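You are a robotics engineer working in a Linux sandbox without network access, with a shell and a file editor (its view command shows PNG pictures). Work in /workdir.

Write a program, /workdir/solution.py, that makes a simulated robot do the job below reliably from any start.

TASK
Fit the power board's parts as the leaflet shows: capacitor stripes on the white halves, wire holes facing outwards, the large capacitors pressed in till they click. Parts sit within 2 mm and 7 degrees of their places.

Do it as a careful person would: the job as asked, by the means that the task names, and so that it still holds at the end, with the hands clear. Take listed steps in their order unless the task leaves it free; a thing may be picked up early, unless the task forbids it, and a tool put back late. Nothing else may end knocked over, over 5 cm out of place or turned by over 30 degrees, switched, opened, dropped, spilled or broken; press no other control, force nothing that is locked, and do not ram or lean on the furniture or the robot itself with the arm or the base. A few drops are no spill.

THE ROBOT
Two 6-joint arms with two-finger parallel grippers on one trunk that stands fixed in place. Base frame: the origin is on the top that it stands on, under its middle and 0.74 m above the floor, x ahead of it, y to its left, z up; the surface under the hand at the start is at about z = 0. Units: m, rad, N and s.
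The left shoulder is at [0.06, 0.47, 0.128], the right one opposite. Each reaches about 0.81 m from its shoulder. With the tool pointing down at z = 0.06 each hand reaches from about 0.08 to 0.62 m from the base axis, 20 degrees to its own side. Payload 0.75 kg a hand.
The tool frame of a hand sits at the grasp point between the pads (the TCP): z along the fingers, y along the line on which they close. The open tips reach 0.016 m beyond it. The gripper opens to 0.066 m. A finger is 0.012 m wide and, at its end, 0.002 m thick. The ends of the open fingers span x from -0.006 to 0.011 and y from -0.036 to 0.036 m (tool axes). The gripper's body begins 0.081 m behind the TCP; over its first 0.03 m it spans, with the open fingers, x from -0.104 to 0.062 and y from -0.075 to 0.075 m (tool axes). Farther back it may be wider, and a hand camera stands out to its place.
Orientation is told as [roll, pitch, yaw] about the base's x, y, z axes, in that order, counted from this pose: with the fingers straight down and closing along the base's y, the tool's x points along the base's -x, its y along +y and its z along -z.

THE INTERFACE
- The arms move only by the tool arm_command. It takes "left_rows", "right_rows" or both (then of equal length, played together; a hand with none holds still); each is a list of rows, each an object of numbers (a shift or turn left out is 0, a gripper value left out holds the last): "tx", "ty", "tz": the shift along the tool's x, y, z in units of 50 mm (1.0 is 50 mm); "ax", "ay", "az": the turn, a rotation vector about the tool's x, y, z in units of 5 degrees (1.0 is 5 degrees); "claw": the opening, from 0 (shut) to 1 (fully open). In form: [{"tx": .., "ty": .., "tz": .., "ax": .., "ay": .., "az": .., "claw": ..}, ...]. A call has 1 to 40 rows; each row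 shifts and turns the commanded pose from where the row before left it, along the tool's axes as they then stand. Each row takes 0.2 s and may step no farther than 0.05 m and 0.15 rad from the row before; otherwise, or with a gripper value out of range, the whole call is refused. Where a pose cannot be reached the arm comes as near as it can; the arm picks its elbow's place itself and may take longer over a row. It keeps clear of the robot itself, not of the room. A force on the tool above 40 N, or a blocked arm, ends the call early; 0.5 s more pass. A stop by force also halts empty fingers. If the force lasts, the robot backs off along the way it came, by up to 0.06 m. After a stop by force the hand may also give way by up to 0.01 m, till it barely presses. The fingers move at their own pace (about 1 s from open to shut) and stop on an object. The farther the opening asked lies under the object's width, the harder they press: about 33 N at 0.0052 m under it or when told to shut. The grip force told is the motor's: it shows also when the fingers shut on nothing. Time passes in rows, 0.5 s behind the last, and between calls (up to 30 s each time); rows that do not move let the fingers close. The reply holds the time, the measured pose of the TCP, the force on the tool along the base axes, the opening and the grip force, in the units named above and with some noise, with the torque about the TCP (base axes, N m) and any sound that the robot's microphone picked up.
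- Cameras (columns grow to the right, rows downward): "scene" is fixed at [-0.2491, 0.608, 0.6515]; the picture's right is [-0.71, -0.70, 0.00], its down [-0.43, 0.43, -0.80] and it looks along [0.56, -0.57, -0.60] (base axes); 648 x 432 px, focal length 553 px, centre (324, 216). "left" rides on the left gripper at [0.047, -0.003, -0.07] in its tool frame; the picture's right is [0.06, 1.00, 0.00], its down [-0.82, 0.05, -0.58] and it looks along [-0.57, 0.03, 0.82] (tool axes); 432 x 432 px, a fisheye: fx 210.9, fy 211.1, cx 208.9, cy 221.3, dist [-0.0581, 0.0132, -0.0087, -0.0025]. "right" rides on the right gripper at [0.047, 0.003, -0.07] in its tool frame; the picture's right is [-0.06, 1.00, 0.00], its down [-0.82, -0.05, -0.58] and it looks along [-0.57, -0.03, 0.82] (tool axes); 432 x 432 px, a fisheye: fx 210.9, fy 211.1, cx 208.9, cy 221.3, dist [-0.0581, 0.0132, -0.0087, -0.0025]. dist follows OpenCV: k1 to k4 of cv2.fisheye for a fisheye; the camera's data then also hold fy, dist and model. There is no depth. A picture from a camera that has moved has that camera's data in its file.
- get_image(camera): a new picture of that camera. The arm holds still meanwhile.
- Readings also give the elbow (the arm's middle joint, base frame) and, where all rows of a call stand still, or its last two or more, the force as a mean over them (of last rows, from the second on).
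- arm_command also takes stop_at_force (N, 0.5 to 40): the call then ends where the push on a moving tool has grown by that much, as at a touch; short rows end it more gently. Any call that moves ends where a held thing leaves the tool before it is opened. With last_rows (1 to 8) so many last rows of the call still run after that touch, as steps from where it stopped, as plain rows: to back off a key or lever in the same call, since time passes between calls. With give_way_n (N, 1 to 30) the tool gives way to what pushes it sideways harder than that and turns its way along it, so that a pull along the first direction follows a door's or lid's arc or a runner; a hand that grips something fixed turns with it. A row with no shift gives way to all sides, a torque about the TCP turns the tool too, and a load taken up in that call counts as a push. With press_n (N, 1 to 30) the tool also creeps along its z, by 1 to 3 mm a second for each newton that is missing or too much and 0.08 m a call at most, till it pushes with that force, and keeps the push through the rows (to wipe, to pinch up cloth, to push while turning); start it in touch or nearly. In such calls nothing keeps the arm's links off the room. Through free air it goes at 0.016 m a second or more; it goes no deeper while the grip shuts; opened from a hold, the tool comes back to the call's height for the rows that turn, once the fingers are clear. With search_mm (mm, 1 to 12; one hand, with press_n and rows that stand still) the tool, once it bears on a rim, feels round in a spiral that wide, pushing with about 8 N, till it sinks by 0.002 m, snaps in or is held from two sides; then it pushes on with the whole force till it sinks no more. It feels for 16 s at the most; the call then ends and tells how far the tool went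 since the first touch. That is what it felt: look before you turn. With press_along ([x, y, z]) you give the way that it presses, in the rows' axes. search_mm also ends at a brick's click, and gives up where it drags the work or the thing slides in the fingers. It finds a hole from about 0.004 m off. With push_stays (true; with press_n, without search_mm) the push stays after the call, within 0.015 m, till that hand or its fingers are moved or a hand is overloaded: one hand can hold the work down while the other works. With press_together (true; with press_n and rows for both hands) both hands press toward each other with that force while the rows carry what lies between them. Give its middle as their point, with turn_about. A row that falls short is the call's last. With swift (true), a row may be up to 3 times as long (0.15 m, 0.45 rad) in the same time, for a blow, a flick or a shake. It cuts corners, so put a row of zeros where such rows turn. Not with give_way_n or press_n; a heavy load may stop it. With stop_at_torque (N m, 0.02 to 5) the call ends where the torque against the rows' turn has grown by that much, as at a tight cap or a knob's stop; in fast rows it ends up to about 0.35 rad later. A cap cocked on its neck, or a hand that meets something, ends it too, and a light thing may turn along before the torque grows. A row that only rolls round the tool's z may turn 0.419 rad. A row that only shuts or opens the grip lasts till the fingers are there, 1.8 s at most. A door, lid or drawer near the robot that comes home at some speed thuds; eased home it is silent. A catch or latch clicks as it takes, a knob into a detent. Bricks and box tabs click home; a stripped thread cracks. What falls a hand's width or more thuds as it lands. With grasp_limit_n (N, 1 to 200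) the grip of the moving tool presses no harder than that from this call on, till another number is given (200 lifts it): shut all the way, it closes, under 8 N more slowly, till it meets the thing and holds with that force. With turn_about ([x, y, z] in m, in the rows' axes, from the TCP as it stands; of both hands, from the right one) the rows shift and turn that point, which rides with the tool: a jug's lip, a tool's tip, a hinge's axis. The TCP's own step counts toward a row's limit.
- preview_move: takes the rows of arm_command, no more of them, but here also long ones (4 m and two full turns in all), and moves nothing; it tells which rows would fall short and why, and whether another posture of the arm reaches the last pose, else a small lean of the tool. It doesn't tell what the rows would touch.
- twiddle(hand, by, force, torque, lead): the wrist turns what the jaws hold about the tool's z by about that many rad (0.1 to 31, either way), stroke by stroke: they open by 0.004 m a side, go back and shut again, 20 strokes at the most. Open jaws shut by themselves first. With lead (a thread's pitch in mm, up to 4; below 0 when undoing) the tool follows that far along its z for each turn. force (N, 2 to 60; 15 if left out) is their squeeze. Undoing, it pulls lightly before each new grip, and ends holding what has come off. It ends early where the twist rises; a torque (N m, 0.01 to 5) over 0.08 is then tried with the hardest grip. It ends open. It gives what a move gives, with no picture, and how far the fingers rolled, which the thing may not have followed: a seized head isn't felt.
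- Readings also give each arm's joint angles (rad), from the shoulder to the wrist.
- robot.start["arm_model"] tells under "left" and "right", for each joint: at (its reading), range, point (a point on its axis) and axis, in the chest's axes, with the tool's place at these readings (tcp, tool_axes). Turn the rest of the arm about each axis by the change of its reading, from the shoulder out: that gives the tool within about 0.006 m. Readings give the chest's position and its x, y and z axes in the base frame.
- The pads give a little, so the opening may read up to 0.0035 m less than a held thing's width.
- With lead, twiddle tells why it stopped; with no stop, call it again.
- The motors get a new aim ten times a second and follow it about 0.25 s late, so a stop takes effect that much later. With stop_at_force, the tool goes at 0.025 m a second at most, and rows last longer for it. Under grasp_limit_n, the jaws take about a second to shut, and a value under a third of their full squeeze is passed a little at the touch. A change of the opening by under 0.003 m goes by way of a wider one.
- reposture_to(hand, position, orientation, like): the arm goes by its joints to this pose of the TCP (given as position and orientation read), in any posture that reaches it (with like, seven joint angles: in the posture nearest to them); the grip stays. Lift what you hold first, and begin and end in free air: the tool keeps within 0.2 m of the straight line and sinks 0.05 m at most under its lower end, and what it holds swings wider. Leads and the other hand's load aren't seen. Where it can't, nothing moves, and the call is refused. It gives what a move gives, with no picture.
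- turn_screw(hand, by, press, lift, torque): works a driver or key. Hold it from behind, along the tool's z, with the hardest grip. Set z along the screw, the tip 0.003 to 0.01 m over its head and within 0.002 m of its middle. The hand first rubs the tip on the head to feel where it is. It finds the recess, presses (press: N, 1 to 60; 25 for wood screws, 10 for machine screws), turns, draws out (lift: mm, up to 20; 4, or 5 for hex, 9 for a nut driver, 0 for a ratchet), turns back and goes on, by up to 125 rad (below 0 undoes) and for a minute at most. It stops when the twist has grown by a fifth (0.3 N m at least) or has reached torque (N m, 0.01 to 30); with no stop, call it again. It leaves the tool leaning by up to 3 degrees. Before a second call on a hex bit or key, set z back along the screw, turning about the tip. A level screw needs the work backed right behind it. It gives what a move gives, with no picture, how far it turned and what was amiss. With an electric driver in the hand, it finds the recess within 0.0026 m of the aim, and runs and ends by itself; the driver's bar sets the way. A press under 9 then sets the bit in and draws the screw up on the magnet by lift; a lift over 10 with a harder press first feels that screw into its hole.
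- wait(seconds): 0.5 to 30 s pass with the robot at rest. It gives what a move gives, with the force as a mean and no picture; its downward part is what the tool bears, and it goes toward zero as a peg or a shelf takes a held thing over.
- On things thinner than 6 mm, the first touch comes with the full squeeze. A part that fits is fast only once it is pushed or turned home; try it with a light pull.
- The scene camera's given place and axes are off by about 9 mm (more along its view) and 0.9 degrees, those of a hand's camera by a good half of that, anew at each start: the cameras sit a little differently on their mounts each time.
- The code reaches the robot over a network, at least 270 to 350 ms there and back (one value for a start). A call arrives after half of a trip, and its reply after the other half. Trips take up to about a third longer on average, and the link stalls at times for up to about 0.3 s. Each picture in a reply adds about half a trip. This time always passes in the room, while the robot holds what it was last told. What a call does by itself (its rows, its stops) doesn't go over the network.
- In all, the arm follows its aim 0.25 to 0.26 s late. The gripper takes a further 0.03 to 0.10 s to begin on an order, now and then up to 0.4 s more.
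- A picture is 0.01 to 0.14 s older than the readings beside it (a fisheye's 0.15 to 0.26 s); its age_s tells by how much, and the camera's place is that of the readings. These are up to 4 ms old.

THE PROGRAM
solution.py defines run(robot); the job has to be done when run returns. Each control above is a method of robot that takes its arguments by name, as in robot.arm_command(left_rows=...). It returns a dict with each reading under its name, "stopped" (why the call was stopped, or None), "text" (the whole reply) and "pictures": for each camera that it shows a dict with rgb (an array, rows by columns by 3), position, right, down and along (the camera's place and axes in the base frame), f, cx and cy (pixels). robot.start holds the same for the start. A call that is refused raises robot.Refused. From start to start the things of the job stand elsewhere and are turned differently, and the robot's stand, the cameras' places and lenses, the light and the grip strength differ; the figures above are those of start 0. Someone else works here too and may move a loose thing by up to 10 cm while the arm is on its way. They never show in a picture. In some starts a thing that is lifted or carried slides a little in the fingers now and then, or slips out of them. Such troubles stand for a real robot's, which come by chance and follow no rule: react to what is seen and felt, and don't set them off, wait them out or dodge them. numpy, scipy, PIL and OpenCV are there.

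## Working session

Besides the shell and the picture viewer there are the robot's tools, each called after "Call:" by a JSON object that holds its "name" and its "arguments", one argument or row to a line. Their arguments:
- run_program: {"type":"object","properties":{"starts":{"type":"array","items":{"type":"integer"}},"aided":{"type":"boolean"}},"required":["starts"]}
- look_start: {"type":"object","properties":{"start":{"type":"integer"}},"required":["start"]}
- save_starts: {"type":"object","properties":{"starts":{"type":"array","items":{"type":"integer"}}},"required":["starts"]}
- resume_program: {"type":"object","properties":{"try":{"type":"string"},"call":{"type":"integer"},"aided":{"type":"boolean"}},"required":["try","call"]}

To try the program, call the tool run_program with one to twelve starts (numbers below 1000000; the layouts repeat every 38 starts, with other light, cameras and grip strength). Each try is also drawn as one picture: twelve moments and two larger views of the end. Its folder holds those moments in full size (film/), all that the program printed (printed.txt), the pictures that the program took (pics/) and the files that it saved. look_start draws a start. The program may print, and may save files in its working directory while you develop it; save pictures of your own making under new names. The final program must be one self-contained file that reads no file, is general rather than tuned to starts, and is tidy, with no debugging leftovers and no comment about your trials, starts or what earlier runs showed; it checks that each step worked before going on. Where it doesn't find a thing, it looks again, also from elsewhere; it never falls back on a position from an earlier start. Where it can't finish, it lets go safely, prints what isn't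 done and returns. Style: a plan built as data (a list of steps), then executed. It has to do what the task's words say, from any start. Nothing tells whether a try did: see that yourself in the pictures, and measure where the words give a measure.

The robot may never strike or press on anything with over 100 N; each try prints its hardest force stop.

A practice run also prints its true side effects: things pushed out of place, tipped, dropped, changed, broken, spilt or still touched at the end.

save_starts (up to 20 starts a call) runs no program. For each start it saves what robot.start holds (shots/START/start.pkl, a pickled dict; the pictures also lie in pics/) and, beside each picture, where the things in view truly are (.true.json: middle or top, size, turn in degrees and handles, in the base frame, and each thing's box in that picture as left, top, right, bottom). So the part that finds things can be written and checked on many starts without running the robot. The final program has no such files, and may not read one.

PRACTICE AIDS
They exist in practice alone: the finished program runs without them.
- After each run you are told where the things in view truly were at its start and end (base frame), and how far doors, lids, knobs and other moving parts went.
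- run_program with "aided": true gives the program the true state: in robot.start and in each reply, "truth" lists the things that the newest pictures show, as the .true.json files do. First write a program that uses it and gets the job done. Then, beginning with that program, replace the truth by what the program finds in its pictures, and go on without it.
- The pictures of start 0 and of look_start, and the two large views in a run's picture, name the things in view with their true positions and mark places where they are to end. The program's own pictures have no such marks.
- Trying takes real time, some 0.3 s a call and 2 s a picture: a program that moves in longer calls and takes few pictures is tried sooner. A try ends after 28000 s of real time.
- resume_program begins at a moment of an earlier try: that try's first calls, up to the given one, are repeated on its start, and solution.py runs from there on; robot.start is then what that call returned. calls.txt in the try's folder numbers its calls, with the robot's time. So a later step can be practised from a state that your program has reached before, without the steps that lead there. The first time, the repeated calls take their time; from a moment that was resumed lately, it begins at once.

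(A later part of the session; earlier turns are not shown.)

Call:
{"name": "run_program", "arguments": {
  "starts": [1,2,3,4,5,7,8,10,12,13],
  "aided": true
}}

```text
start 1: the program ran to its end; ended at 2132 s after 945 calls; force stops 0; side effects: none; picture: runs/025_start1/film.png
truly, at the start (base frame, m): buzzer middle [0.464, -0.058, 0.01], turned -176.0 degrees; film capacitor middle [0.225, 0.18, 0.006], turned -68.0 degrees; screw terminal middle [0.171, 0.182, 0.006], turned 136.0 degrees; screw terminal middle [0.214, 0.451, 0.006], turned -14.0 degrees; choke middle [0.132, 0.058, 0.014], turned 97.0 degrees; small capacitor middle [0.09, 0.11, 0.008], turned 54.0 degrees; small capacitor middle [0.446, 0.439, 0.008], turned 98.0 degrees; power relay middle [0.259, -0.179, 0.023], turned 113.0 degrees; power relay middle [0.151, 0.114, 0.016], turned 21.0 degrees; power relay middle [0.4, -0.008, 0.016], turned 119.0 degrees; transformer middle [0.394, 0.139, 0.017], turned 140.0 degrees; heat sink middle [0.458, 0.07, 0.007], turned 173.0 degrees; large capacitor middle [0.168, 0.296, 0.013], turned 53.0 degrees; large capacitor middle [0.349, 0.182, 0.013], turned -119.0 degrees; clock module middle [0.409, -0.361, 0.017], turned -90.0 degrees; leaflet middle [0.589, -0.51, 0.133], turned -90.0 degrees
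truly, at the end (base frame, m): buzzer middle [0.275, -0.054, 0.026], turned 87.0 degrees; film capacitor middle [0.261, 0.1, 0.029], turned -91.0 degrees; screw terminal middle [0.171, 0.182, 0.006], turned 136.0 degrees; screw terminal middle [0.214, 0.451, 0.006], turned -14.0 degrees; choke middle [0.271, 0.054, 0.03], turned 88.0 degrees; small capacitor middle [0.275, -0.02, 0.032], turned 179.0 degrees; small capacitor middle [0.275, 0.016, 0.032], turned 1.0 degrees; power relay middle [0.233, -0.046, 0.032], turned -90.0 degrees; power relay middle [0.233, 0.026, 0.032], turned -91.0 degrees; power relay middle [0.233, -0.01, 0.032], turned -90.0 degrees; transformer middle [0.307, 0.098, 0.033], turned -90.0 degrees; heat sink middle [0.317, -0.044, 0.038], turned -90.0 degrees; large capacitor middle [0.315, 0.045, 0.04], turned -90.0 degrees; large capacitor middle [0.315, 0.002, 0.04], turned -90.0 degrees; spacer middle [0.235, -0.361, 0.025], turned -90.0 degrees; thumb nut middle [0.293, -0.361, 0.021], turned -90.0 degrees
fit the screw terminal at (-80, -52) mm of the board: the left arm fell short of its aim
fit the screw terminal at (-80, -52) mm of the board: the left arm fell short of its aim
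fit the screw terminal at (-80, -52) mm of the board: the left arm fell short of its aim
fit the screw terminal at (-80, -52) mm of the board: the left arm fell short of its aim
fit the screw terminal at (-80, -52) mm of the board: the left arm fell short of its aim
fit the screw terminal at (-80, -52) mm of the board: the left arm fell short of its aim
fit the screw terminal at (-80, -52) mm of the board: the left arm fell short of its aim
fit the screw terminal at (-80, -52) mm of the board: the left arm fell short of its aim
fit the screw terminal at (-38, -52) mm of the board: the left arm fell short of its aim
fit the screw terminal at (-38, -52) mm of the board: the left arm fell short of its aim
fit the screw terminal at (-38, -52) mm of the board: the left arm fell short of its aim
fit the screw terminal at (-38, -52) mm of the board: the left arm fell short of its aim
fit the screw terminal at (-38, -52) mm of the board: the left arm fell short of its aim
fit the screw terminal at (-38, -52) mm of the board: the left arm fell short of its aim
fit the screw terminal at (-38, -52) mm of the board: the left arm fell short of its aim
fit the screw terminal at (-38, -52) mm of the board: the left arm fell short of its aim
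make sure of the screw terminal at (-80, -52) mm of the board: the left arm fell short of its aim
make sure of the screw terminal at (-80, -52) mm of the board: the left arm fell short of its aim
make sure of the screw terminal at (-80, -52) mm of the board: the left arm fell short of its aim
make sure of the screw terminal at (-80, -52) mm of the board: the left arm fell short of its aim
make sure of the screw terminal at (-38, -52) mm of the board: the left arm fell short of its aim
make sure of the screw terminal at (-38, -52) mm of the board: the left arm fell short of its aim
make sure of the screw terminal at (-38, -52) mm of the board: the left arm fell short of its aim
make sure of the screw terminal at (-38, -52) mm of the board: the left arm fell short of its aim
Not done: the screw terminal at (-80, -52) mm of the board; the screw terminal at (-38, -52) mm of the board

start 2: the program ran to its end; ended at 2922 s after 1306 calls; force stops 0; side effects: none; picture: runs/025_start2/film.png
truly, at the start (base frame, m): buzzer middle [0.41, 0.11, 0.01], turned -9.0 degrees; film capacitor middle [0.404, -0.132, 0.006], turned -110.0 degrees; screw terminal middle [0.456, 0.1, 0.006], turned 132.0 degrees; screw terminal middle [0.261, 0.118, 0.006], turned 170.0 degrees; choke middle [0.384, 0.42, 0.014], turned -132.0 degrees; small capacitor middle [0.426, 0.075, 0.008], turned -124.0 degrees; small capacitor middle [0.217, 0.246, 0.023], turned -160.0 degrees; power relay middle [0.475, -0.156, 0.016], turned -10.0 degrees; power relay middle [0.212, 0.34, 0.022], turned 32.0 degrees; power relay middle [0.125, 0.072, 0.016], turned -79.0 degrees; transformer middle [0.06, 0.084, 0.017], turned -144.0 degrees; heat sink middle [0.417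, -0.042, 0.007], turned -30.0 degrees; large capacitor middle [0.305, 0.427, 0.013], turned 30.0 degrees; large capacitor middle [0.592, 0.302, 0.013], turned 87.0 degrees; clock module middle [0.409, -0.411, 0.017], turned -90.0 degrees; control knob middle [0.351, -0.387, 0.022], turned -90.0 degrees
truly, at the end (base frame, m): buzzer middle [0.275, -0.104, 0.026], turned 89.0 degrees; film capacitor middle [0.261, 0.05, 0.029], turned 90.0 degrees; screw terminal middle [0.095, 0.099, 0.006], turned 90.0 degrees; screw terminal middle [0.223, 0.058, 0.028], turned -90.0 degrees; choke middle [0.271, 0.004, 0.03], turned 92.0 degrees; small capacitor middle [0.275, -0.034, 0.032], turned 1.0 degrees; small capacitor middle [0.275, -0.07, 0.032], turned 180.0 degrees; power relay middle [0.233, -0.096, 0.032], turned -90.0 degrees; power relay middle [0.233, -0.024, 0.032], turned -90.0 degrees; power relay middle [0.233, -0.06, 0.032], turned -90.0 degrees; transformer middle [0.307, 0.048, 0.033], turned -90.0 degrees; heat sink middle [0.317, -0.094, 0.038], turned -90.0 degrees; large capacitor middle [0.315, -0.006, 0.04], turned -90.0 degrees; large capacitor middle [0.315, -0.048, 0.039], turned -90.0 degrees; spacer middle [0.293, -0.363, 0.025], turned -90.0 degrees; spacer middle [0.235, -0.363, 0.025], turned -90.0 degrees
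fit the buzzer at (82, 0) mm of the board: the right arm was stopped: stopped in row 14 (right hand): the held thing left the tool; the commanded pose is now the measured one
fit the buzzer at (82, 0) mm of the board: the right arm was stopped: stopped in row 1 (right hand): the held thing left the tool; the commanded pose is now the measured one
fit the screw terminal at (-80, -52) mm of the board: there is no way to get at the screw terminal
fit the screw terminal at (-80, -52) mm of the board: there is no way to get at the screw terminal
fit the screw terminal at (-80, -52) mm of the board: there is no way to get at the screw terminal
fit the screw terminal at (-80, -52) mm of the board: there is no way to get at the screw terminal
fit the screw terminal at (-80, -52) mm of the board: there is no way to get at the screw terminal
fit the screw terminal at (-80, -52) mm of the board: there is no way to get at the screw terminal
fit the screw terminal at (-80, -52) mm of the board: there is no way to get at the screw terminal
fit the screw terminal at (-80, -52) mm of the board: there is no way to get at the screw terminal
fit the screw terminal at (-38, -52) mm of the board: there is no way to get at the screw terminal
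fit the screw terminal at (-38, -52) mm of the board: there is no way to get at the screw terminal
fit the screw terminal at (-38, -52) mm of the board: there is no way to get at the screw terminal
fit the screw terminal at (-38, -52) mm of the board: there is no way to get at the screw terminal
fit the screw terminal at (-38, -52) mm of the board: there is no way to get at the screw terminal
fit the screw terminal at (-38, -52) mm of the board: there is no way to get at the screw terminal
fit the screw terminal at (-38, -52) mm of the board: there is no way to get at the screw terminal
fit the screw terminal at (-38, -52) mm of the board: there is no way to get at the screw terminal
fit the transformer at (-70, 32) mm of the board: the left arm was stopped: stopped in row 10 (left hand): the held thing left the tool; the commanded pose is now the measured one
fit the heat sink at (72, 42) mm of the board: the pins of the heat sink did not find their holes
Not done: the screw terminal at (-38, -52) mm of the board
LATE

start 3: the program ran to its end; ended at 2302 s after 973 calls; force stops 0; side effects: none; picture: runs/025_start3/film.png
truly, at the start (base frame, m): buzzer middle [0.44, 0.03, 0.01], turned 45.0 degrees; film capacitor middle [0.115, -0.075, 0.006], turned 75.0 degrees; screw terminal middle [0.184, 0.289, 0.006], turned -149.0 degrees; screw terminal middle [0.103, 0.298, 0.006], turned 56.0 degrees; choke middle [0.399, 0.061, 0.014], turned -168.0 degrees; small capacitor middle [0.085, -0.124, 0.008], turned -139.0 degrees; small capacitor middle [0.447, 0.389, 0.008], turned -90.0 degrees; power relay middle [0.167, 0.01, 0.016], turned 83.0 degrees; power relay middle [0.342, 0.38, 0.007], turned -145.0 degrees; power relay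 middle [0.173, 0.123, 0.016], turned 151.0 degrees; transformer middle [0.094, 0.026, 0.017], turned -27.0 degrees; heat sink middle [0.465, -0.15, 0.007], turned 89.0 degrees; large capacitor middle [0.363, 0.103, 0.012], turned -121.0 degrees; large capacitor middle [0.455, -0.035, 0.013], turned 108.0 degrees; power board holder middle [0.275, -0.02, 0.014], turned -90.0 degrees; narrow parts block middle [0.325, -0.215, 0.006], turned -90.0 degrees
truly, at the end (base frame, m): buzzer middle [0.275, -0.104, 0.026], turned -90.0 degrees; film capacitor middle [0.261, 0.05, 0.029], turned -90.0 degrees; screw terminal middle [0.223, 0.058, 0.028], turned -90.0 degrees; screw terminal middle [0.223, 0.016, 0.028], turned -90.0 degrees; choke middle [0.271, 0.004, 0.03], turned -90.0 degrees; small capacitor middle [0.275, -0.07, 0.032], turned 179.0 degrees; small capacitor middle [0.275, -0.034, 0.032], turned 1.0 degrees; power relay middle [0.233, -0.096, 0.032], turned -90.0 degrees; power relay middle [0.233, -0.024, 0.032], turned -90.0 degrees; power relay middle [0.233, -0.06, 0.032], turned -90.0 degrees; transformer middle [0.307, 0.048, 0.033], turned -90.0 degrees; heat sink middle [0.317, -0.094, 0.038], turned -90.0 degrees; large capacitor middle [0.315, -0.006, 0.04], turned -90.0 degrees; large capacitor middle [0.315, -0.048, 0.039], turned -90.0 degrees; spacer middle [0.293, -0.363, 0.025], turned -90.0 degrees; spacer middle [0.235, -0.363, 0.025], turned -90.0 degrees
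fit the power relay at (74, -42) mm of the board: the right arm was stopped: stopped in row 15 (right hand): the held thing left the tool; the commanded pose is now the measured one
fit the heat sink at (72, 42) mm of the board: the left arm was stopped: stopped in row 11 (left hand): the held thing left the tool; the commanded pose is now the measured one
All parts are fitted.

start 4: the program ran to its end; ended at 2356 s after 1012 calls; force stops 6, the hardest at 48 N; side effects: power kit narrow tipped; picture: runs/025_start4/film.png
truly, at the start (base frame, m): buzzer middle [0.46, 0.012, 0.01], turned 163.0 degrees; film capacitor middle [0.24, 0.324, 0.019], turned 78.0 degrees; screw terminal middle [0.422, -0.026, 0.006], turned -170.0 degrees; screw terminal middle [0.0, 0.168, 0.006], turned -65.0 degrees; choke middle [0.39, 0.117, 0.014], turned -165.0 degrees; small capacitor middle [0.139, -0.144, 0.008], turned 64.0 degrees; small capacitor middle [0.483, 0.223, 0.008], turned -125.0 degrees; power relay middle [0.43, -0.136, 0.016], turned 53.0 degrees; power relay middle [0.125, 0.122, 0.016], turned 1.0 degrees; power relay middle [0.244, 0.424, 0.016], turned -107.0 degrees; transformer middle [0.338, 0.425, 0.017], turned 74.0 degrees; heat sink middle [0.274, -0.236, 0.028], turned 6.0 degrees; large capacitor middle [0.462, 0.387, 0.013], turned 36.0 degrees; large capacitor middle [0.37, 0.33, 0.03], turned 26.0 degrees; clock module middle [0.409, -0.411, 0.017], turned -90.0 degrees; control knob middle [0.351, -0.387, 0.022], turned -90.0 degrees
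truly, at the end (base frame, m): buzzer middle [0.275, -0.104, 0.026], turned 93.0 degrees; film capacitor middle [0.261, 0.05, 0.029], turned -90.0 degrees; screw terminal middle [0.223, 0.016, 0.028], turned -90.0 degrees; screw terminal middle [0.223, 0.058, 0.028], turned -90.0 degrees; choke middle [0.271, 0.004, 0.03], turned -91.0 degrees; small capacitor middle [0.275, -0.07, 0.032], turned -179.0 degrees; small capacitor middle [0.275, -0.034, 0.032], turned -1.0 degrees; power relay middle [0.233, -0.096, 0.032], turned -90.0 degrees; power relay middle [0.233, -0.06, 0.032], turned -90.0 degrees; power relay middle [0.233, -0.024, 0.032], turned -90.0 degrees; transformer middle [0.307, 0.048, 0.033], turned -90.0 degrees; heat sink middle [0.178, -0.049, 0.019], turned -142.0 degrees; large capacitor middle [0.315, -0.006, 0.04], turned -90.0 degrees; large capacitor middle [0.315, -0.048, 0.04], turned -90.0 degrees; spacer middle [0.293, -0.365, 0.025], turned -91.0 degrees; spacer middle [0.236, -0.364, 0.025], turned -91.0 degrees
fit the heat sink at (72, 42) mm of the board: the right arm was stopped: stopped in row 5 (right hand): the held thing left the tool; the commanded pose is now the measured one
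fit the heat sink at (72, 42) mm of the board: the right arm was stopped: stopped in row 2 (right hand): the force on the tool passed its limit at 48 N (the readings are from after the stop); the commanded pose is now the measured one
fit the heat sink at (72, 42) mm of the board: the right arm was stopped: stopped in row 1 (right hand): the force on the tool passed its limit at 40 N (the readings are from after the stop); the commanded pose is now the measured one
fit the heat sink at (72, 42) mm of the board: the right arm was stopped: stopped in row 2 (right hand): the force on the tool passed its limit at 40 N (the readings are from after the stop); the commanded pose is now the measured one
fit the heat sink at (72, 42) mm of the board: the right arm was stopped: stopped in row 3 (right hand): the force on the tool passed its limit at 45 N (the readings are from after the stop); the commanded pose is now the measured one
fit the heat sink at (72, 42) mm of the board: the right arm was stopped: stopped in row 1 (right hand): the force on the tool passed its limit at 40 N (the readings are from after the stop); the commanded pose is now the measured one
fit the heat sink at (72, 42) mm of the board: the right arm was stopped: stopped in row 2 (right hand): the force on the tool passed its limit at 46 N (the readings are from after the stop); the commanded pose is now the measured one
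fit the heat sink at (72, 42) mm of the board: the fingers missed the heat sink
make sure of the heat sink at (72, 42) mm of the board: the right arm was stopped: stopped in row 15 (right hand): the held thing left the tool; the commanded pose is now the measured one
make sure of the heat sink at (72, 42) mm of the board: the heat sink does not show where it was
make sure of the heat sink at (72, 42) mm of the board: the right arm fell short of its aim
make sure of the heat sink at (72, 42) mm of the board: the right arm fell short of its aim
Not done: the heat sink at (72, 42) mm of the board

start 5: the program ran to its end; ended at 2988 s after 1251 calls; force stops 0; side effects: none; picture: runs/025_start5/film.png
truly, at the start (base frame, m): buzzer middle [0.39, -0.117, 0.01], turned 18.0 degrees; film capacitor middle [0.406, 0.108, 0.006], turned -120.0 degrees; screw terminal middle [0.378, 0.019, 0.006], turned -116.0 degrees; screw terminal middle [0.154, 0.335, 0.006], turned -12.0 degrees; choke middle [0.186, 0.191, 0.01], turned -87.0 degrees; small capacitor middle [0.394, -0.175, 0.008], turned 147.0 degrees; small capacitor middle [0.248, 0.321, 0.023], turned 20.0 degrees; power relay middle [0.316, -0.234, 0.023], turned -127.0 degrees; power relay middle [0.374, 0.405, 0.016], turned -118.0 degrees; power relay middle [0.238, 0.412, 0.016], turned -146.0 degrees; transformer middle [0.147, 0.261, 0.017], turned 160.0 degrees; heat sink middle [0.113, -0.135, 0.007], turned 72.0 degrees; large capacitor middle [0.158, 0.054, 0.013], turned -68.0 degrees; large capacitor middle [0.618, 0.249, 0.013], turned 15.0 degrees; clock module middle [0.409, -0.411, 0.017], turned -90.0 degrees; control knob middle [0.351, -0.387, 0.022], turned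 -90.0 degrees
truly, at the end (base frame, m): buzzer middle [0.275, -0.104, 0.026], turned 85.0 degrees; film capacitor middle [0.261, 0.05, 0.029], turned -90.0 degrees; screw terminal middle [0.223, 0.016, 0.028], turned -90.0 degrees; screw terminal middle [0.223, 0.058, 0.028], turned -89.0 degrees; choke middle [0.271, 0.004, 0.03], turned 91.0 degrees; small capacitor middle [0.275, -0.07, 0.032], turned 180.0 degrees; small capacitor middle [0.275, -0.034, 0.032], turned 1.0 degrees; power relay middle [0.233, -0.096, 0.032], turned -88.0 degrees; power relay middle [0.233, -0.06, 0.032], turned -90.0 degrees; power relay middle [0.233, -0.024, 0.032], turned -90.0 degrees; transformer middle [0.307, 0.048, 0.033], turned -90.0 degrees; heat sink middle [0.317, -0.094, 0.038], turned -91.0 degrees; large capacitor middle [0.315, -0.006, 0.039], turned -90.0 degrees; large capacitor middle [0.104, -0.073, 0.013], turned 168.0 degrees; spacer middle [0.293, -0.363, 0.025], turned -90.0 degrees; spacer middle [0.235, -0.363, 0.025], turned -90.0 degrees
fit the buzzer at (82, 0) mm of the board: no headway with the buzzer at (82, 0) mm of the board
fit the power relay at (38, -42) mm of the board: the left arm was stopped: stopped in row 9 (left hand): the held thing left the tool; the commanded pose is now the measured one
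fit the heat sink at (72, 42) mm of the board: the left arm was stopped: stopped in row 16 (left hand): the held thing left the tool; the commanded pose is now the measured one
fit the large capacitor at (26, 40) mm of the board: there is no way to get at the large capacitor
fit the large capacitor at (26, 40) mm of the board: the pins of the large capacitor did not find their holes
Not done: the large capacitor at (26, 40) mm of the board
LATE

start 7: the program ran to its end; ended at 2415 s after 969 calls; force stops 0; side effects: none; picture: runs/025_start7/film.png
truly, at the start (base frame, m): buzzer middle [0.168, 0.023, 0.01], turned -57.0 degrees; film capacitor middle [0.405, 0.014, 0.006], turned 153.0 degrees; screw terminal middle [0.439, 0.012, 0.006], turned -55.0 degrees; screw terminal middle [0.215, 0.419, 0.006], turned 110.0 degrees; choke middle [0.159, 0.154, 0.014], turned 136.0 degrees; small capacitor middle [0.383, -0.056, 0.008], turned -115.0 degrees; small capacitor middle [0.346, 0.411, 0.008], turned 47.0 degrees; power relay middle [0.179, -0.182, 0.016], turned -60.0 degrees; power relay middle [0.492, 0.259, 0.007], turned -94.0 degrees; power relay middle [0.494, 0.302, 0.007], turned -108.0 degrees; transformer middle [0.171, 0.309, 0.017], turned -160.0 degrees; heat sink middle [0.406, -0.131, 0.007], turned 93.0 degrees; large capacitor middle [0.489, 0.095, 0.018], turned 101.0 degrees; large capacitor middle [0.419, 0.125, 0.013], turned 170.0 degrees; clock module middle [0.409, -0.411, 0.017], turned -90.0 degrees; control knob middle [0.351, -0.387, 0.022], turned -90.0 degrees
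truly, at the end (base frame, m): buzzer middle [0.275, -0.104, 0.026], turned 94.0 degrees; film capacitor middle [0.261, 0.05, 0.029], turned -90.0 degrees; screw terminal middle [0.223, 0.016, 0.028], turned -89.0 degrees; screw terminal middle [0.223, 0.058, 0.028], turned -91.0 degrees; choke middle [0.271, 0.004, 0.03], turned -90.0 degrees; small capacitor middle [0.275, -0.07, 0.032], turned -179.0 degrees; small capacitor middle [0.275, -0.034, 0.032], turned 1.0 degrees; power relay middle [0.233, -0.096, 0.032], turned -90.0 degrees; power relay middle [0.233, -0.06, 0.032], turned -90.0 degrees; power relay middle [0.233, -0.024, 0.032], turned -90.0 degrees; transformer middle [0.307, 0.048, 0.033], turned -90.0 degrees; heat sink middle [0.317, -0.094, 0.038], turned -89.0 degrees; large capacitor middle [0.315, -0.048, 0.04], turned -90.0 degrees; large capacitor middle [0.315, -0.006, 0.04], turned -90.0 degrees; spacer middle [0.293, -0.363, 0.025], turned -90.0 degrees; spacer middle [0.235, -0.363, 0.025], turned -90.0 degrees
fit the buzzer at (82, 0) mm of the board: the fingers missed the buzzer
fit the screw terminal at (-38, -52) mm of the board: the screw terminal at (-38, -52) mm of the board does not sit well
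All parts are fitted.

start 8: the program ran to its end; ended at 2294 s after 900 calls; force stops 0; side effects: none; picture: runs/025_start8/film.png
truly, at the start (base frame, m): buzzer middle [0.338, -0.129, 0.01], turned 56.0 degrees; film capacitor middle [0.402, 0.369, 0.006], turned -54.0 degrees; screw terminal middle [0.291, 0.386, 0.006], turned 133.0 degrees; screw terminal middle [0.128, 0.348, 0.006], turned 162.0 degrees; choke middle [0.102, 0.047, 0.014], turned -44.0 degrees; small capacitor middle [0.053, -0.092, 0.008], turned 125.0 degrees; small capacitor middle [0.026, 0.207, 0.008], turned -22.0 degrees; power relay middle [0.349, 0.061, 0.016], turned -22.0 degrees; power relay middle [0.537, 0.239, 0.016], turned 48.0 degrees; power relay middle [0.365, 0.01, 0.016], turned -133.0 degrees; transformer middle [0.259, 0.084, 0.019], turned -35.0 degrees; heat sink middle [0.376, -0.182, 0.007], turned -82.0 degrees; large capacitor middle [0.368, -0.047, 0.013], turned 71.0 degrees; large capacitor middle [0.223, 0.411, 0.013], turned -29.0 degrees; power board holder middle [0.225, -0.07, 0.014], turned -90.0 degrees; wide parts block middle [0.282, 0.208, 0.006], turned -90.0 degrees
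truly, at the end (base frame, m): buzzer middle [0.225, -0.154, 0.026], turned 91.0 degrees; film capacitor middle [0.211, 0.0, 0.029], turned -90.0 degrees; screw terminal middle [0.173, 0.008, 0.028], turned -91.0 degrees; screw terminal middle [0.173, -0.034, 0.028], turned -91.0 degrees; choke middle [0.221, -0.046, 0.03], turned -89.0 degrees; small capacitor middle [0.225, -0.12, 0.032], turned -180.0 degrees; small capacitor middle [0.225, -0.084, 0.032], turned -1.0 degrees; power relay middle [0.183, -0.11, 0.032], turned -91.0 degrees; power relay middle [0.183, -0.074, 0.032], turned -90.0 degrees; power relay middle [0.183, -0.146, 0.032], turned -90.0 degrees; transformer middle [0.257, -0.002, 0.033], turned -90.0 degrees; heat sink middle [0.267, -0.144, 0.038], turned -89.0 degrees; large capacitor middle [0.265, -0.098, 0.039], turned -90.0 degrees; large capacitor middle [0.265, -0.056, 0.039], turned -90.0 degrees; thumb nut middle [0.243, -0.365, 0.021], turned -90.0 degrees; spacer middle [0.243, -0.413, 0.025], turned -90.0 degrees
All parts are fitted.

start 10: the program ran to its end; ended at 2764 s after 1207 calls; force stops 0; side effects: none; picture: runs/025_start10/film.png
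truly, at the start (base frame, m): buzzer middle [0.425, 0.017, 0.01], turned -65.0 degrees; film capacitor middle [0.061, 0.134, 0.006], turned -178.0 degrees; screw terminal middle [0.106, 0.325, 0.006], turned 52.0 degrees; screw terminal middle [0.168, 0.326, 0.006], turned -176.0 degrees; choke middle [0.477, 0.191, 0.01], turned -88.0 degrees; small capacitor middle [0.527, -0.27, 0.008], turned 89.0 degrees; small capacitor middle [0.414, -0.065, 0.008], turned -19.0 degrees; power relay middle [0.094, -0.069, 0.016], turned 147.0 degrees; power relay middle [0.32, 0.415, 0.016], turned 91.0 degrees; power relay middle [0.092, 0.247, 0.016], turned -144.0 degrees; transformer middle [0.431, 0.106, 0.017], turned 100.0 degrees; heat sink middle [0.436, -0.139, 0.007], turned 166.0 degrees; large capacitor middle [0.501, 0.313, 0.013], turned 114.0 degrees; large capacitor middle [0.527, 0.368, 0.013], turned -135.0 degrees; power board holder middle [0.275, -0.02, 0.014], turned -90.0 degrees; narrow parts block middle [0.325, -0.215, 0.006], turned -90.0 degrees
truly, at the end (base frame, m): buzzer middle [0.275, -0.104, 0.026], turned -88.0 degrees; film capacitor middle [0.261, 0.05, 0.029], turned 90.0 degrees; screw terminal middle [0.223, 0.016, 0.028], turned -90.0 degrees; screw terminal middle [0.223, 0.058, 0.028], turned -88.0 degrees; choke middle [0.271, 0.004, 0.03], turned -91.0 degrees; small capacitor middle [0.275, -0.07, 0.032], turned 179.0 degrees; small capacitor middle [0.275, -0.034, 0.032], turned -2.0 degrees; power relay middle [0.233, -0.096, 0.032], turned -90.0 degrees; power relay middle [0.233, -0.024, 0.032], turned -90.0 degrees; power relay middle [0.233, -0.06, 0.032], turned -90.0 degrees; transformer middle [0.307, 0.048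, 0.033], turned -90.0 degrees; heat sink middle [0.317, -0.094, 0.038], turned -91.0 degrees; large capacitor middle [0.315, -0.048, 0.04], turned -90.0 degrees; large capacitor middle [0.315, -0.006, 0.039], turned -90.0 degrees; spacer middle [0.293, -0.363, 0.025], turned -90.0 degrees; spacer middle [0.235, -0.363, 0.025], turned -90.0 degrees
fit the buzzer at (82, 0) mm of the board: the buzzer does not show where it was
fit the screw terminal at (-38, -52) mm of the board: the right arm was stopped: stopped in row 14 (right hand): the held thing left the tool; the commanded pose is now the measured one
fit the large capacitor at (26, 40) mm of the board: the pins of the large capacitor did not find their holes
All parts are fitted.

start 12: the program ran to its end; ended at 2914 s after 1186 calls; force stops 1, the hardest at 41 N; side effects: none; picture: runs/025_start12/film.png
truly, at the start (base frame, m): buzzer middle [0.431, -0.219, 0.01], turned -166.0 degrees; film capacitor middle [0.34, 0.02, 0.006], turned 41.0 degrees; screw terminal middle [0.026, 0.104, 0.006], turned 172.0 degrees; screw terminal middle [0.408, 0.505, 0.006], turned 156.0 degrees; choke middle [0.393, 0.092, 0.014], turned 10.0 degrees; small capacitor middle [0.392, -0.025, 0.008], turned 125.0 degrees; small capacitor middle [0.348, 0.141, 0.008], turned -2.0 degrees; power relay middle [0.197, -0.22, 0.007], turned -113.0 degrees; power relay middle [0.228, 0.184, 0.016], turned -82.0 degrees; power relay middle [0.309, 0.302, 0.023], turned 48.0 degrees; transformer middle [0.082, 0.251, 0.017], turned 81.0 degrees; heat sink middle [0.066, -0.185, 0.007], turned 60.0 degrees; large capacitor middle [0.239, 0.473, 0.013], turned -117.0 degrees; large capacitor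 middle [0.445, 0.374, 0.012], turned -91.0 degrees; leaflet middle [0.539, -0.51, 0.133], turned -90.0 degrees; clock module middle [0.359, -0.361, 0.017], turned -90.0 degrees
truly, at the end (base frame, m): buzzer middle [0.225, -0.054, 0.026], turned -92.0 degrees; film capacitor middle [0.211, 0.1, 0.029], turned -90.0 degrees; screw terminal middle [0.173, 0.066, 0.028], turned -90.0 degrees; screw terminal middle [0.173, 0.108, 0.028], turned -89.0 degrees; choke middle [0.221, 0.054, 0.03], turned 91.0 degrees; small capacitor middle [0.225, -0.02, 0.032], turned 180.0 degrees; small capacitor middle [0.225, 0.016, 0.032], turned -1.0 degrees; power relay middle [0.183, -0.046, 0.032], turned -89.0 degrees; power relay middle [0.183, 0.026, 0.032], turned -90.0 degrees; power relay middle [0.183, -0.01, 0.032], turned -90.0 degrees; transformer middle [0.257, 0.098, 0.033], turned -90.0 degrees; heat sink middle [0.267, -0.044, 0.038], turned -90.0 degrees; large capacitor middle [0.265, 0.043, 0.04], turned -90.0 degrees; large capacitor middle [0.445, 0.374, 0.012], turned -91.0 degrees; thumb nut middle [0.243, -0.361, 0.021], turned -90.0 degrees; control knob middle [0.301, -0.337, 0.022], turned -90.0 degrees
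fit the buzzer at (82, 0) mm of the board: the fingers missed the buzzer
fit the buzzer at (82, 0) mm of the board: the right arm was stopped: stopped in row 12 (right hand): the held thing left the tool; the commanded pose is now the measured one
fit the small capacitor at (12, 0) mm of the board: the pins of the small capacitor did not find their holes
fit the power relay at (2, -42) mm of the board: the left arm was stopped: stopped in row 12 (left hand): the held thing left the tool; the commanded pose is now the measured one
fit the power relay at (74, -42) mm of the board: the right arm was stopped: stopped in row 6 (right hand): the force on the tool changed by as much as was asked; the commanded pose now lies on the row's line, as far along as the tool got
fit the power relay at (74, -42) mm of the board: the right arm was stopped: stopped in row 2 (right hand): the force on the tool passed its limit at 41 N (the readings are from after the stop); the commanded pose is now the measured one
Not done: the large capacitor at (-16, 40) mm of the board; the large capacitor at (26, 40) mm of the board
LATE

start 13: the program ran to its end; ended at 2262 s after 949 calls; force stops 1, the hardest at 40 N; side effects: none; picture: runs/025_start13/film.png
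truly, at the start (base frame, m): buzzer middle [0.343, -0.124, 0.01], turned 156.0 degrees; film capacitor middle [0.389, 0.301, 0.019], turned -165.0 degrees; screw terminal middle [0.316, 0.514, 0.006], turned -174.0 degrees; screw terminal middle [0.19, 0.254, 0.006], turned 75.0 degrees; choke middle [0.266, 0.459, 0.014], turned 128.0 degrees; small capacitor middle [0.418, -0.035, 0.008], turned 153.0 degrees; small capacitor middle [0.452, 0.019, 0.008], turned -89.0 degrees; power relay middle [0.09, 0.041, 0.016], turned -138.0 degrees; power relay middle [0.163, 0.196, 0.016], turned -156.0 degrees; power relay middle [0.411, 0.094, 0.016], turned 69.0 degrees; transformer middle [0.025, 0.309, 0.017], turned -126.0 degrees; heat sink middle [0.111, -0.196, 0.007], turned 60.0 degrees; large capacitor middle [0.5, 0.302, 0.013], turned 31.0 degrees; large capacitor middle [0.443, 0.152, 0.013], turned 109.0 degrees; narrow parts block middle [0.325, -0.165, 0.006], turned -90.0 degrees; power board holder middle [0.275, 0.03, 0.014], turned -90.0 degrees
truly, at the end (base frame, m): buzzer middle [0.275, -0.054, 0.026], turned -91.0 degrees; film capacitor middle [0.261, 0.1, 0.029], turned 90.0 degrees; screw terminal middle [0.223, 0.108, 0.028], turned -90.0 degrees; screw terminal middle [0.223, 0.066, 0.028], turned -90.0 degrees; choke middle [0.271, 0.054, 0.03], turned 90.0 degrees; small capacitor middle [0.275, -0.02, 0.032], turned 180.0 degrees; small capacitor middle [0.275, 0.016, 0.032], turned -1.0 degrees; power relay middle [0.233, -0.046, 0.032], turned -90.0 degrees; power relay middle [0.233, 0.026, 0.032], turned -90.0 degrees; power relay middle [0.233, -0.01, 0.032], turned -90.0 degrees; transformer middle [0.307, 0.098, 0.033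], turned -90.0 degrees; heat sink middle [0.317, -0.044, 0.038], turned -91.0 degrees; large capacitor middle [0.315, 0.044, 0.04], turned -90.0 degrees; large capacitor middle [0.315, 0.002, 0.04], turned -90.0 degrees; spacer middle [0.235, -0.361, 0.025], turned -90.0 degrees; thumb nut middle [0.293, -0.361, 0.021], turned -90.0 degrees
fit the film capacitor at (-72, -14) mm of the board: the left arm was stopped: stopped in row 3 (left hand): the force on the tool passed its limit at 40 N (the readings are from after the stop); the commanded pose is now the measured one
fit the buzzer at (82, 0) mm of the board: the fingers missed the buzzer
fit the large capacitor at (-16, 40) mm of the board: no clear way for the left arm
All parts are fitted.
```

```bash
cd /workdir; grep -n "" runs/025_start1/trace.txt | cut -c1-170 | sed -n 1,70p; tail -n 1 runs/025_*/trace.txt | grep cpu
```

```text
1:   2  == find the board and calibrate the arms cpu 1
2: 114  calibrated 16 [  0.    0.  -90.1] [273.6  26.6  22. ] cpu 10
3: 114  == find the parts cpu 10
4: 178  surveyed 16 blocks 2 cpu 106
5: 178  == fit the film capacitor at (-72, -14) mm of the board cpu 106
6: 215  examined film capacitor 0.54 -> film capacitor [220. 178.   4.] t90 foot -1.0 0.72 true [225. 180.   6.] t90
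7: 215  route  cpu 0.1
8: 215  SHOVE film capacitor
9: 234  examined film capacitor 0.72 -> film capacitor [198. 188.   4.] t90 foot -1.3 0.68 true [202. 189.   6.] t90
10: 234  route l(90,0,h9) r(15,90,h14) 4.6 cpu 0.2
11: 238  spot 0.71 [-0. -1. -0.] [ 0.2 -0.1 -0.2]
12: 244  closed l(90,0,h9) width 25.0/26.0
13: 246  route l(90,180,h9) r(15,90,h14) 3.7 cpu 0.1
14: 250  slide 0.3 share 0.78
15: 258  spot 0.59 [ 1.  1. -2.] [ 1.4 -0.4  1. ]
16: 266  closed r(15,90,h14) width 10.1/10.6
17: 269  route r(15,90,h14) 0.0 cpu 0.0
18: 296  held 0.73 1695 rival 1695 [ 48.   1. 173.] [-1.8  0.4 -0.8] sway [0.1 0.9 1.1]
19: 296  route r(16,90,h12) 0.0 cpu 0.0
20: 296  insert tilt 16
21: 312   board q 0.88 [ 0.09  0.04 -0.09]
22: 312   slide 0.2 share 0.68
23: 320   peck aim [0. 0.] hover [-0.4  0.1 -0.2] [0.2 0.2 1.6] end [-0.2  0.6 -0.1] [-0.2  0.9 -4.7] F1
24: 321   bear 7 [-0.2  0.6 -0.1] [0.  1.3 0.7] F12
25: 337  seat film capacitor 2 0.79 [ 0.8 -0.3 -0.4] [ 0.3 -0.1  0.3] true [ 2. -0.] z+0.6 yaw -1 tilt 0
26: 337  == fit the buzzer at (82, 0) mm of the board cpu 114
27: 344  examined buzzer 0.42 -> buzzer [462. -59.  13.] t0 foot -0.1 0.61 true [464. -58.  10.] t0
28: 344  route r(0,150,h9) 0.7 cpu 0.8
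29: 353  spot 0.62 [ 1.  0. -0.] [ 0.4  0.1 -0.8]
30: 362  closed r(0,150,h9) width 16.8/17.6
31: 364  route r(0,0,h11) 0.0 cpu 0.0
32: 389  held 0.58 878 rival 878 [-0.  0. 98.] [-0.6  0.3 -0.7] sway [ 0.4  0.5 -0.1]
33: 389  route r(0,180,h10) 0.0 cpu 0.0
34: 389  insert tilt 0
35: 395   board q 0.69 [-0.01 -0.23  0.19]
36: 395   slide 0.0 share 0.63
37: 403   peck aim [0. 0.] hover [ 0.4  0.  -0. ] [-0.6  0.4  2.8] end [-0.  -0.8  0.1] [ 0.9 -1.5 -4.2] F3
38: 404   bear 7 [-0.1 -0.8  0.1] [ 0.8 -1.5  0. ] F7
39: 419  seat buzzer 2 0.58 [ 0.4 -1.  -0.1] [ 0.2  0.3 -0.1] true [2.  0.1] z+0.2 yaw -3 tilt 0
40: 419  == fit the screw terminal at (-80, -52) mm of the board cpu 121
41: 433  examined screw terminal 0.38 -> screw terminal [212. 447.   4.] t90 foot -1.5 0.71 true [214. 451.   6.] t90
42: 433  route  cpu 0.2
43: 433  SHOVE screw terminal
44: 441  TROUBLE the left arm fell short of its aim ['shove', 'travel', 'go', 'follow']
45: 450  examined screw terminal 0.71 -> screw terminal [212. 447.   4.] t90 foot -1.4 0.70 true [214. 451.   6.] t90
46: 450  route  cpu 0.1
47: 450  SHOVE screw terminal
48: 458  TROUBLE the left arm fell short of its aim ['shove', 'travel', 'go', 'follow']
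49: 466  examined screw terminal 0.70 -> screw terminal [212. 447.   4.] t90 foot -1.6 0.70 true [214. 451.   6.] t90
50: 466  route  cpu 0.1
51: 466  SHOVE screw terminal
52: 474  TROUBLE the left arm fell short of its aim ['shove', 'travel', 'go', 'follow']
53: 483  examined screw terminal 0.70 -> screw terminal [212. 447.   4.] t90 foot -1.4 0.71 true [214. 451.   6.] t90
54: 483  route  cpu 0.1
55: 483  SHOVE screw terminal
56: 491  TROUBLE the left arm fell short of its aim ['shove', 'travel', 'go', 'follow']
57: 500  examined screw terminal 0.71 -> screw terminal [212. 447.   4.] t90 foot -1.4 0.70 true [214. 451.   6.] t90
58: 500  route  cpu 0.0
59: 500  SHOVE screw terminal
60: 507  TROUBLE the left arm fell short of its aim ['shove', 'travel', 'go', 'follow']
61: 516  examined screw terminal 0.70 -> screw terminal [212. 447.   5.] t90 foot -1.3 0.70 true [214. 451.   6.] t90
62: 516  route  cpu 0.1
63: 516  SHOVE screw terminal
64: 524  TROUBLE the left arm fell short of its aim ['shove', 'travel', 'go', 'follow']
65: 533  examined screw terminal 0.70 -> screw terminal [212. 447.   4.] t91 foot -1.5 0.71 true [214. 451.   6.] t90
66: 533  route  cpu 0.1
67: 533  SHOVE screw terminal
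68: 540  TROUBLE the left arm fell short of its aim ['shove', 'travel', 'go', 'follow']
69: 549  examined screw terminal 0.71 -> screw terminal [212. 446.   5.] t90 foot -1.3 0.69 true [214. 451.   6.] t90
70: 549  route  cpu 0.1
2132  end cpu 269
2764  end cpu 277
2914  end cpu 298
2262  end cpu 222
2922  end cpu 435
2302  end cpu 336
2356  end cpu 329
2987  end cpu 374
2415  end cpu 201
2294  end cpu 201
```

```bash
cd /workdir/dev; python k2.py 025_start1 left 425 460; cat > t1.py <<'EOF'
import sys,re,glob
# time per part and the sequence of events
for f in sorted(glob.glob('/workdir/runs/%s_start*/trace.txt'%sys.argv[1]),key=lambda f:int(f.split('start')[1].split('/')[0])):
    out=[];t0=0;name=None;ev=''
    for l in open(f):
        m=re.match(r' *(\d+) +(.*)',l)
        if not m: continue
        t,s=int(m[1]),m[2]
        if s.startswith('==') or s.startswith('end cpu'):
            if name: out.append('%s %d %s'%(name,t-t0,re.sub(r'p{3,}',lambda m:'p%d'%len(m[0]),ev)))
            w=s.split(); name=(w[3][:4] if w[1]=='fit' else 'M'+w[5][:4] if w[1]=='make' else w[1][:4]); t0=t; ev=''
        for k,c in (('examined','e'),('SHOVE','S'),('closed','c'),('held','i'),('peck','p'),('TROUBLE','!'),('PUT_DOWN','D'),('SEARCH','?'),('FIND BOARD','B'),('PRESS HOME','H'),('tip ','t'),('seat','s'),('surveyed','V')):
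            if s.startswith(k): ev+=c
    print(f.split('/')[-2],' | '.join(out)); print()
EOF
python t1.py 025
```

```text
432.8 183 arm 10 [231.2 450.7  77.8] dq [ 0 -4 -3  6 -4 -3] F [2 0 2] M [ 0.06  0.06 -0.05] w65.9 
    pic left 184
439.9 185 arm 12 [200.4 427.8  91.6] dq [   9   34   72    5 -108   -5] F [0 0 3] M [0.08 0.12 0.  ] w0.0 
440.9 186 rep 0 [200.1 427.8  91.4] dq [ 0  0 -1  0  0  0] F [0 1 2] M [-0.03  0.01 -0.03] w0.0 
444.3 187 arm 13 [270.9 369.5 199.2] dq [  2  -3 -17  -3   5   7] F [-3  2 -3] M [-0.06 -0.14 -0.03] w0.0 
446.4 188 arm 6 [249.1 437.4  70.1] dq [ 6  7  1 -6 -7  7] F [ 0 -1  2] M [0.03 0.18 0.08] w65.9 
    pic left 189
449.8 190 arm 10 [230.4 450.6  76.4] dq [-3 -4 -1 10 -6 -9] F [3 0 1] M [ 0.02  0.17 -0.04] w65.9 
    pic left 191
456.6 192 arm 12 [201.5 426.5  90.9] dq [   4   28   75    4 -105   -5] F [-1  0  3] M [-0.01  0.15  0.04] w0.0 
457.6 193 rep 0 [201.2 426.6  90.7] dq [ 1 -1  0  0 -1  1] F [0 1 1] M [0.01 0.01 0.02] w0.0 
025_start1 find 112  | find 64 V | film 159 eSeccips | buzz 82 ecips | scre 142 eS!eS!eS!eS!eS!eS!eS!eS! | scre 132 eS!eS!eS!eS!eS!eS!eS!eS! | chok 93 ecips | smal 113 eccipps | smal 116 eccips | powe 96 ecipss | powe 91 ecips | powe 91 ecttips | tran 85 ecips | heat 114 eccips | larg 158 eccippssHs | larg 254 ecciccippssHs | look 23 ssssssssssss | Mscre 76 eS!eS!eS!eS! | Mscre 66 eS!eS!eS!eS! | Msmal 20 ss | Msmal 20 ss | Mlarg 19 ss | draw 4 

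025_start2 find 110  | find 57 V | film 125 eccips | buzz 463 eciDecc!?eciDec!?eccips | scre 136 eS!eS!eS!eS!eS!eS!eS!eS! | scre 130 eS!eS!eS!eS!eS!eS!eS!eS! | chok 78 ecips | smal 108 eccipps | smal 325 eVeectttiDeccips | powe 158 ectiips | powe 154 ecip3ips | powe 89 ecip3s | tran 229 eci!?eccips | heat 286 eccip12!Bips | larg 160 ecciips | larg 118 eccips | look 24 ssssssssssss | Mscre 131 eccip3s | Mscre 27 ec | draw 12 D

025_start3 find 113  | find 61 V | film 139 eccips | buzz 105 ecipps | scre 150 eeSeccips | scre 203 Veccips | chok 96 ecips | smal 101 eccips | smal 117 eccips | powe 142 eSeccips | powe 93 ecips | powe 286 ec!?eSecciippss | tran 95 ecips | heat 226 ecc!?eccips | larg 212 ecciiips | larg 120 eccips | look 27 ssssssssssssss | Mpowe 10 s | draw 4 

025_start4 find 112  | find 60 V | film 114 ectips | buzz 101 ecips | scre 124 eccips | scre 109 eccips | chok 84 ecips | smal 100 eccips | smal 108 eccips | powe 88 ecips | powe 98 ecips | powe 77 ecips | tran 90 ecips | heat 382 ect!ectt!ect!ect!ectt!ect!ectt!eSe! | larg 115 eccips | larg 245 ectticicips | look 27 sssssssssssss | Mheat 320 eec!?e!e!eSeeee?ee! | draw 0 

025_start5 find 116  | find 62 V | film 145 eccips | buzz 518 eciDeccciDeciciDecci!ip4s | scre 124 eccips | scre 124 eccips | chok 172 ecciips | smal 189 ectiDeccips | smal 153 ecciips | powe 89 ecips | powe 204 ec!?eccips | powe 102 ectipps | tran 83 ecips | heat 255 ecc!?eccips | larg 161 eeccips | larg 476 eSeS!eeee?eeVeccip12! | draw 12 D

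025_start7 find 116  | find 64 V | film 147 eccips | buzz 279 ecic!icips | scre 129 eccips | scre 288 ecccipss!Becip3s | chok 90 ecips | smal 100 eccips | smal 205 ecciccips | powe 100 eccips | powe 181 ecciips | powe 170 eciiips | tran 106 ecips | heat 133 eccips | larg 129 eccips | larg 140 eccips | look 26 ssssssssssssss | draw 10 

025_start8 find 114  | find 66 V | film 153 eccips | buzz 308 eciDeciDecccips | scre 115 eccips | scre 160 ecccips | chok 100 ecips | smal 118 eccips | smal 174 ecccips | powe 115 ecips | powe 91 ecips | powe 102 ecipss | tran 104 ecips | heat 240 ecciccips | larg 134 eccips | larg 136 eccips | look 23 ssssssssssssss | Mpowe 19 s | Mtran 16 s | draw 4 

025_start10 find 113  | find 59 V | film 133 eccips | buzz 568 ecciDeciDe!eeeee?eciDeciDeccips | scre 116 eccips | scre 239 ecc!?eSeccips | chok 127 eccips | smal 115 eccips | smal 116 eccips | powe 92 ecips | powe 196 eciiips | powe 103 ecip3s | tran 185 eciccipss | heat 123 eccips | larg 114 eccips | larg 293 eccip12!Bips | look 26 ssssssssssssss | Msmal 12 s | Mpowe 8 s | Mpowe 9 s | Mtran 8 s | draw 7 

025_start12 find 113  | find 66 V | film 159 eccipps | buzz 642 eciDeciDecc!iDecc!?eccicips | scre 133 eccips | scre 301 eSeccip6iips | chok 93 ecips | smal 299 eccip12!Bipss | smal 155 eccipps | powe 241 ecti!?ecips | powe 191 ecciips | powe 203 eSe!e!eccips | tran 77 ecips | heat 120 eccips | larg 107 eccip | draw 12 

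025_start13 find 113  | find 62 V | film 180 ect!ecttips | buzz 343 eciDecic!icips | scre 134 eSeccips | scre 109 eccips | chok 86 ecips | smal 130 eccip3s | smal 117 eccips | powe 87 ecips | powe 81 ecips | powe 97 ecips | tran 116 e?ecips | heat 138 eccips | larg 296 ec!icicicipss | larg 137 eccipss | look 27 ssssssssssssss | draw 7 
```

```bash
cd /workdir; sec(){ awk -v a=$2 -v b=$3 '$1>=a && $1<=b' runs/025_start$1/trace.txt | grep -v "board q" | cut -c1-${4:-140}; }; echo S10; sec 10 305 880 | grep -v "spot\|peck\|bear"; echo S8; sec 8 333 600 | grep -v "spot\|peck\|bear"
```

```text
S10
 307  seat film capacitor 2 0.79 [-0.9  0.2 -0.2] [-0.4 -0.1 -0.2] true [2.  0.1] z+0.6 yaw -0 tilt 0
 307  == fit the buzzer at (82, 0) mm of the board cpu 97
 314  examined buzzer 0.61 -> buzzer [427.  18.  13.] t0 foot 0.4 0.61 true [425.  17.  10.] t0
 314  route r(15,90,h9) l(180,0,h5) r(0,120,h9) 11.4 cpu 1.7
 336  closed r(15,90,h9) width 16.8/17.6
 338  route r(15,0,h9) l(180,90,h5) r(0,30,h9) 10.6 cpu 0.4
 345  slide 0.3 share 0.52
 359  closed l(180,90,h5) width 16.8/17.6
 362  route  cpu 0.4
 391  held 0.66 977 rival 975 [  -1.    0. -114.] [-0.5 -0.2  1.9] sway [-0.7  1.4  1. ]
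 391  route  cpu 0.4
 391  PUT_DOWN buzzer
 412  examined buzzer 0.61 -> buzzer [98. 99. 11.] t1 foot -1.8 0.54 true [95. 99. 10.] t180
 412  route r(0,120,h9) 0.7 cpu 0.6
 433  closed r(0,120,h9) width 16.8/17.6
 435  route r(0,0,h6) 0.0 cpu 0.0
 462  held 0.61 838 rival 837 [-179.    6.    3.] [-1.3  0.5  3.4] sway [0.4 0.1 0.3]
 462  route  cpu 0.4
 462  PUT_DOWN buzzer
 481  examined buzzer 0.54 -> buzzer [  98. -199.    7.] t179 foot 0.1 0.52 true [  95. -200.   10.] t180
 481  route l(150,120,h3) r(0,30,h9) 6.7 cpu 1.1
 510  examined buzzer 0.52 -> None None
 520  examined heat sink 0.44 -> heat sink [ 439. -135.    6.] t91 foot -1.2 0.63 true [ 436. -139.    7.] t90
 532  examined large capacitor 0.56 -> large capacitor [506. 315.  12.] t90 foot -0.3 0.63 true [501. 313.  13.] t90
 544  examined large capacitor 0.49 -> large capacitor [531. 367.  12.] t90 foot -0.8 0.63 true [527. 368.  13.] t90
 556  examined choke 0.38 -> choke [483. 192.   9.] t91 foot -1.3 0.51 true [477. 191.  10.] t90
 556  SEARCH buzzer [ 0.098 -0.199  0.007]
 596  examined buzzer 0.49 -> buzzer [  93. -138.   11.] t1 foot -1.7 0.46 true [  90. -139.   10.] t180
 596  route r(0,60,h9) 0.7 cpu 0.9
 618  closed r(0,60,h9) width 16.8/17.6
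 620  route r(0,180,h7) 0.0 cpu 0.0
 644  held 0.57 791 rival 790 [ -63. -168.   -1.] [-0.8  0.4  1.3] sway [ 0.6 -0.1  1. ]
 644  route  cpu 0.3
 644  PUT_DOWN buzzer
 664  examined buzzer 0.46 -> buzzer [  98. -200.    7.] t179 foot 0.1 0.52 true [  95. -200.   10.] t180
 664  route l(150,90,h3) r(0,0,h9) 6.8 cpu 1.3
 690  closed l(150,90,h3) width 16.8/17.6
 692  route  cpu 0.3
 722  held 0.59 792 rival 791 [ -9.  -0. -14.] [-0.4 -0.2 -1.6] sway [-0.1  0.2  1.2]
 722  route  cpu 0.4
 722  PUT_DOWN buzzer
 741  examined buzzer 0.52 -> buzzer [92. 97.  7.] t180 foot 0.1 0.55 true [90. 97. 10.] t180
 741  route l(180,150,h5) r(0,60,h9) 5.4 cpu 0.8
 766  closed l(180,150,h5) width 16.8/17.6
 768  route l(180,180,h5) r(0,90,h9) 4.8 cpu 0.4
 785  slide 1.5 share 0.63
 800  closed r(0,90,h9) width 16.8/17.6
 803  route r(0,180,h8) 0.0 cpu 0.0
 838  held 0.58 813 rival 812 [ 3. -1. 23.] [ 0.3  0.4 -2.7] sway [ 0.4 -0.6 -0.1]
 838  route r(3,180,h6) 0.0 cpu 0.0
 838  insert tilt 3
 844   slide 0.2 share 0.52
 875  seat buzzer 2 0.60 [-0.9 -0.7 -0. ] [ 0.2  0.1 -0.1] true [2. 0.] z+0.2 yaw 2 tilt 0
 875  == fit the screw terminal at (-80, -52) mm of the board cpu 177
S8
 335  seat film capacitor 2 0.74 [3.5 0.2 0.4] [-0.2  1.1 -0.7] true [1.7 1.4] z+0.6 yaw -1 tilt 0
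 335  == fit the buzzer at (82, 0) mm of the board cpu 87
 342  examined buzzer 0.54 -> buzzer [ 342. -124.   13.] t1 foot -0.2 0.61 true [ 338. -129.   10.] t0
 342  route r(0,30,h9) 0.7 cpu 1.0
 369  closed r(0,30,h9) width 16.6/17.6
 371  route r(0,180,h8) 0.0 cpu 0.0
 398  held 0.61 838 rival 836 [  3.  -0. 118.] [-1.2  0.1 -2.7] sway [-0.   0.5  0.4]
 398  route  cpu 0.4
 398  PUT_DOWN buzzer
 427  examined buzzer 0.61 -> buzzer [ 114. -255.    9.] t90 foot -0.2 0.58 true [ 105. -255.    9.] t90
 427  route  cpu 0.8
 442  closed r(90,0,h9) width 16.6/17.6
 444  route  cpu 0.3
 474  held 0.62 898 rival 897 [-164.    0.    0.] [ 0.1 -0.3 -0.1] sway [0.1 0.4 0. ]
 474  route  cpu 0.3
 474  PUT_DOWN buzzer
 502  examined buzzer 0.58 -> buzzer [  93. -252.    9.] t90 foot -0.3 0.63 true [  84. -252.    9.] t90
 502  route r(60,0,h10) l(180,90,h5) r(0,0,h9) 11.4 cpu 0.8
 523  closed r(60,0,h10) width 16.6/17.6
 525  route r(60,0,h10) l(180,90,h5) r(0,0,h9) 9.7 cpu 0.2
 530  slide 1.8 share 0.61
 544  closed l(180,90,h5) width 16.6/17.6
 547  route l(180,180,h5) r(0,90,h9) 6.2 cpu 0.3
 557  slide 0.2 share 0.63
 574  closed r(0,90,h9) width 16.6/17.6
 577  route r(0,180,h8) 0.0 cpu 0.0
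```

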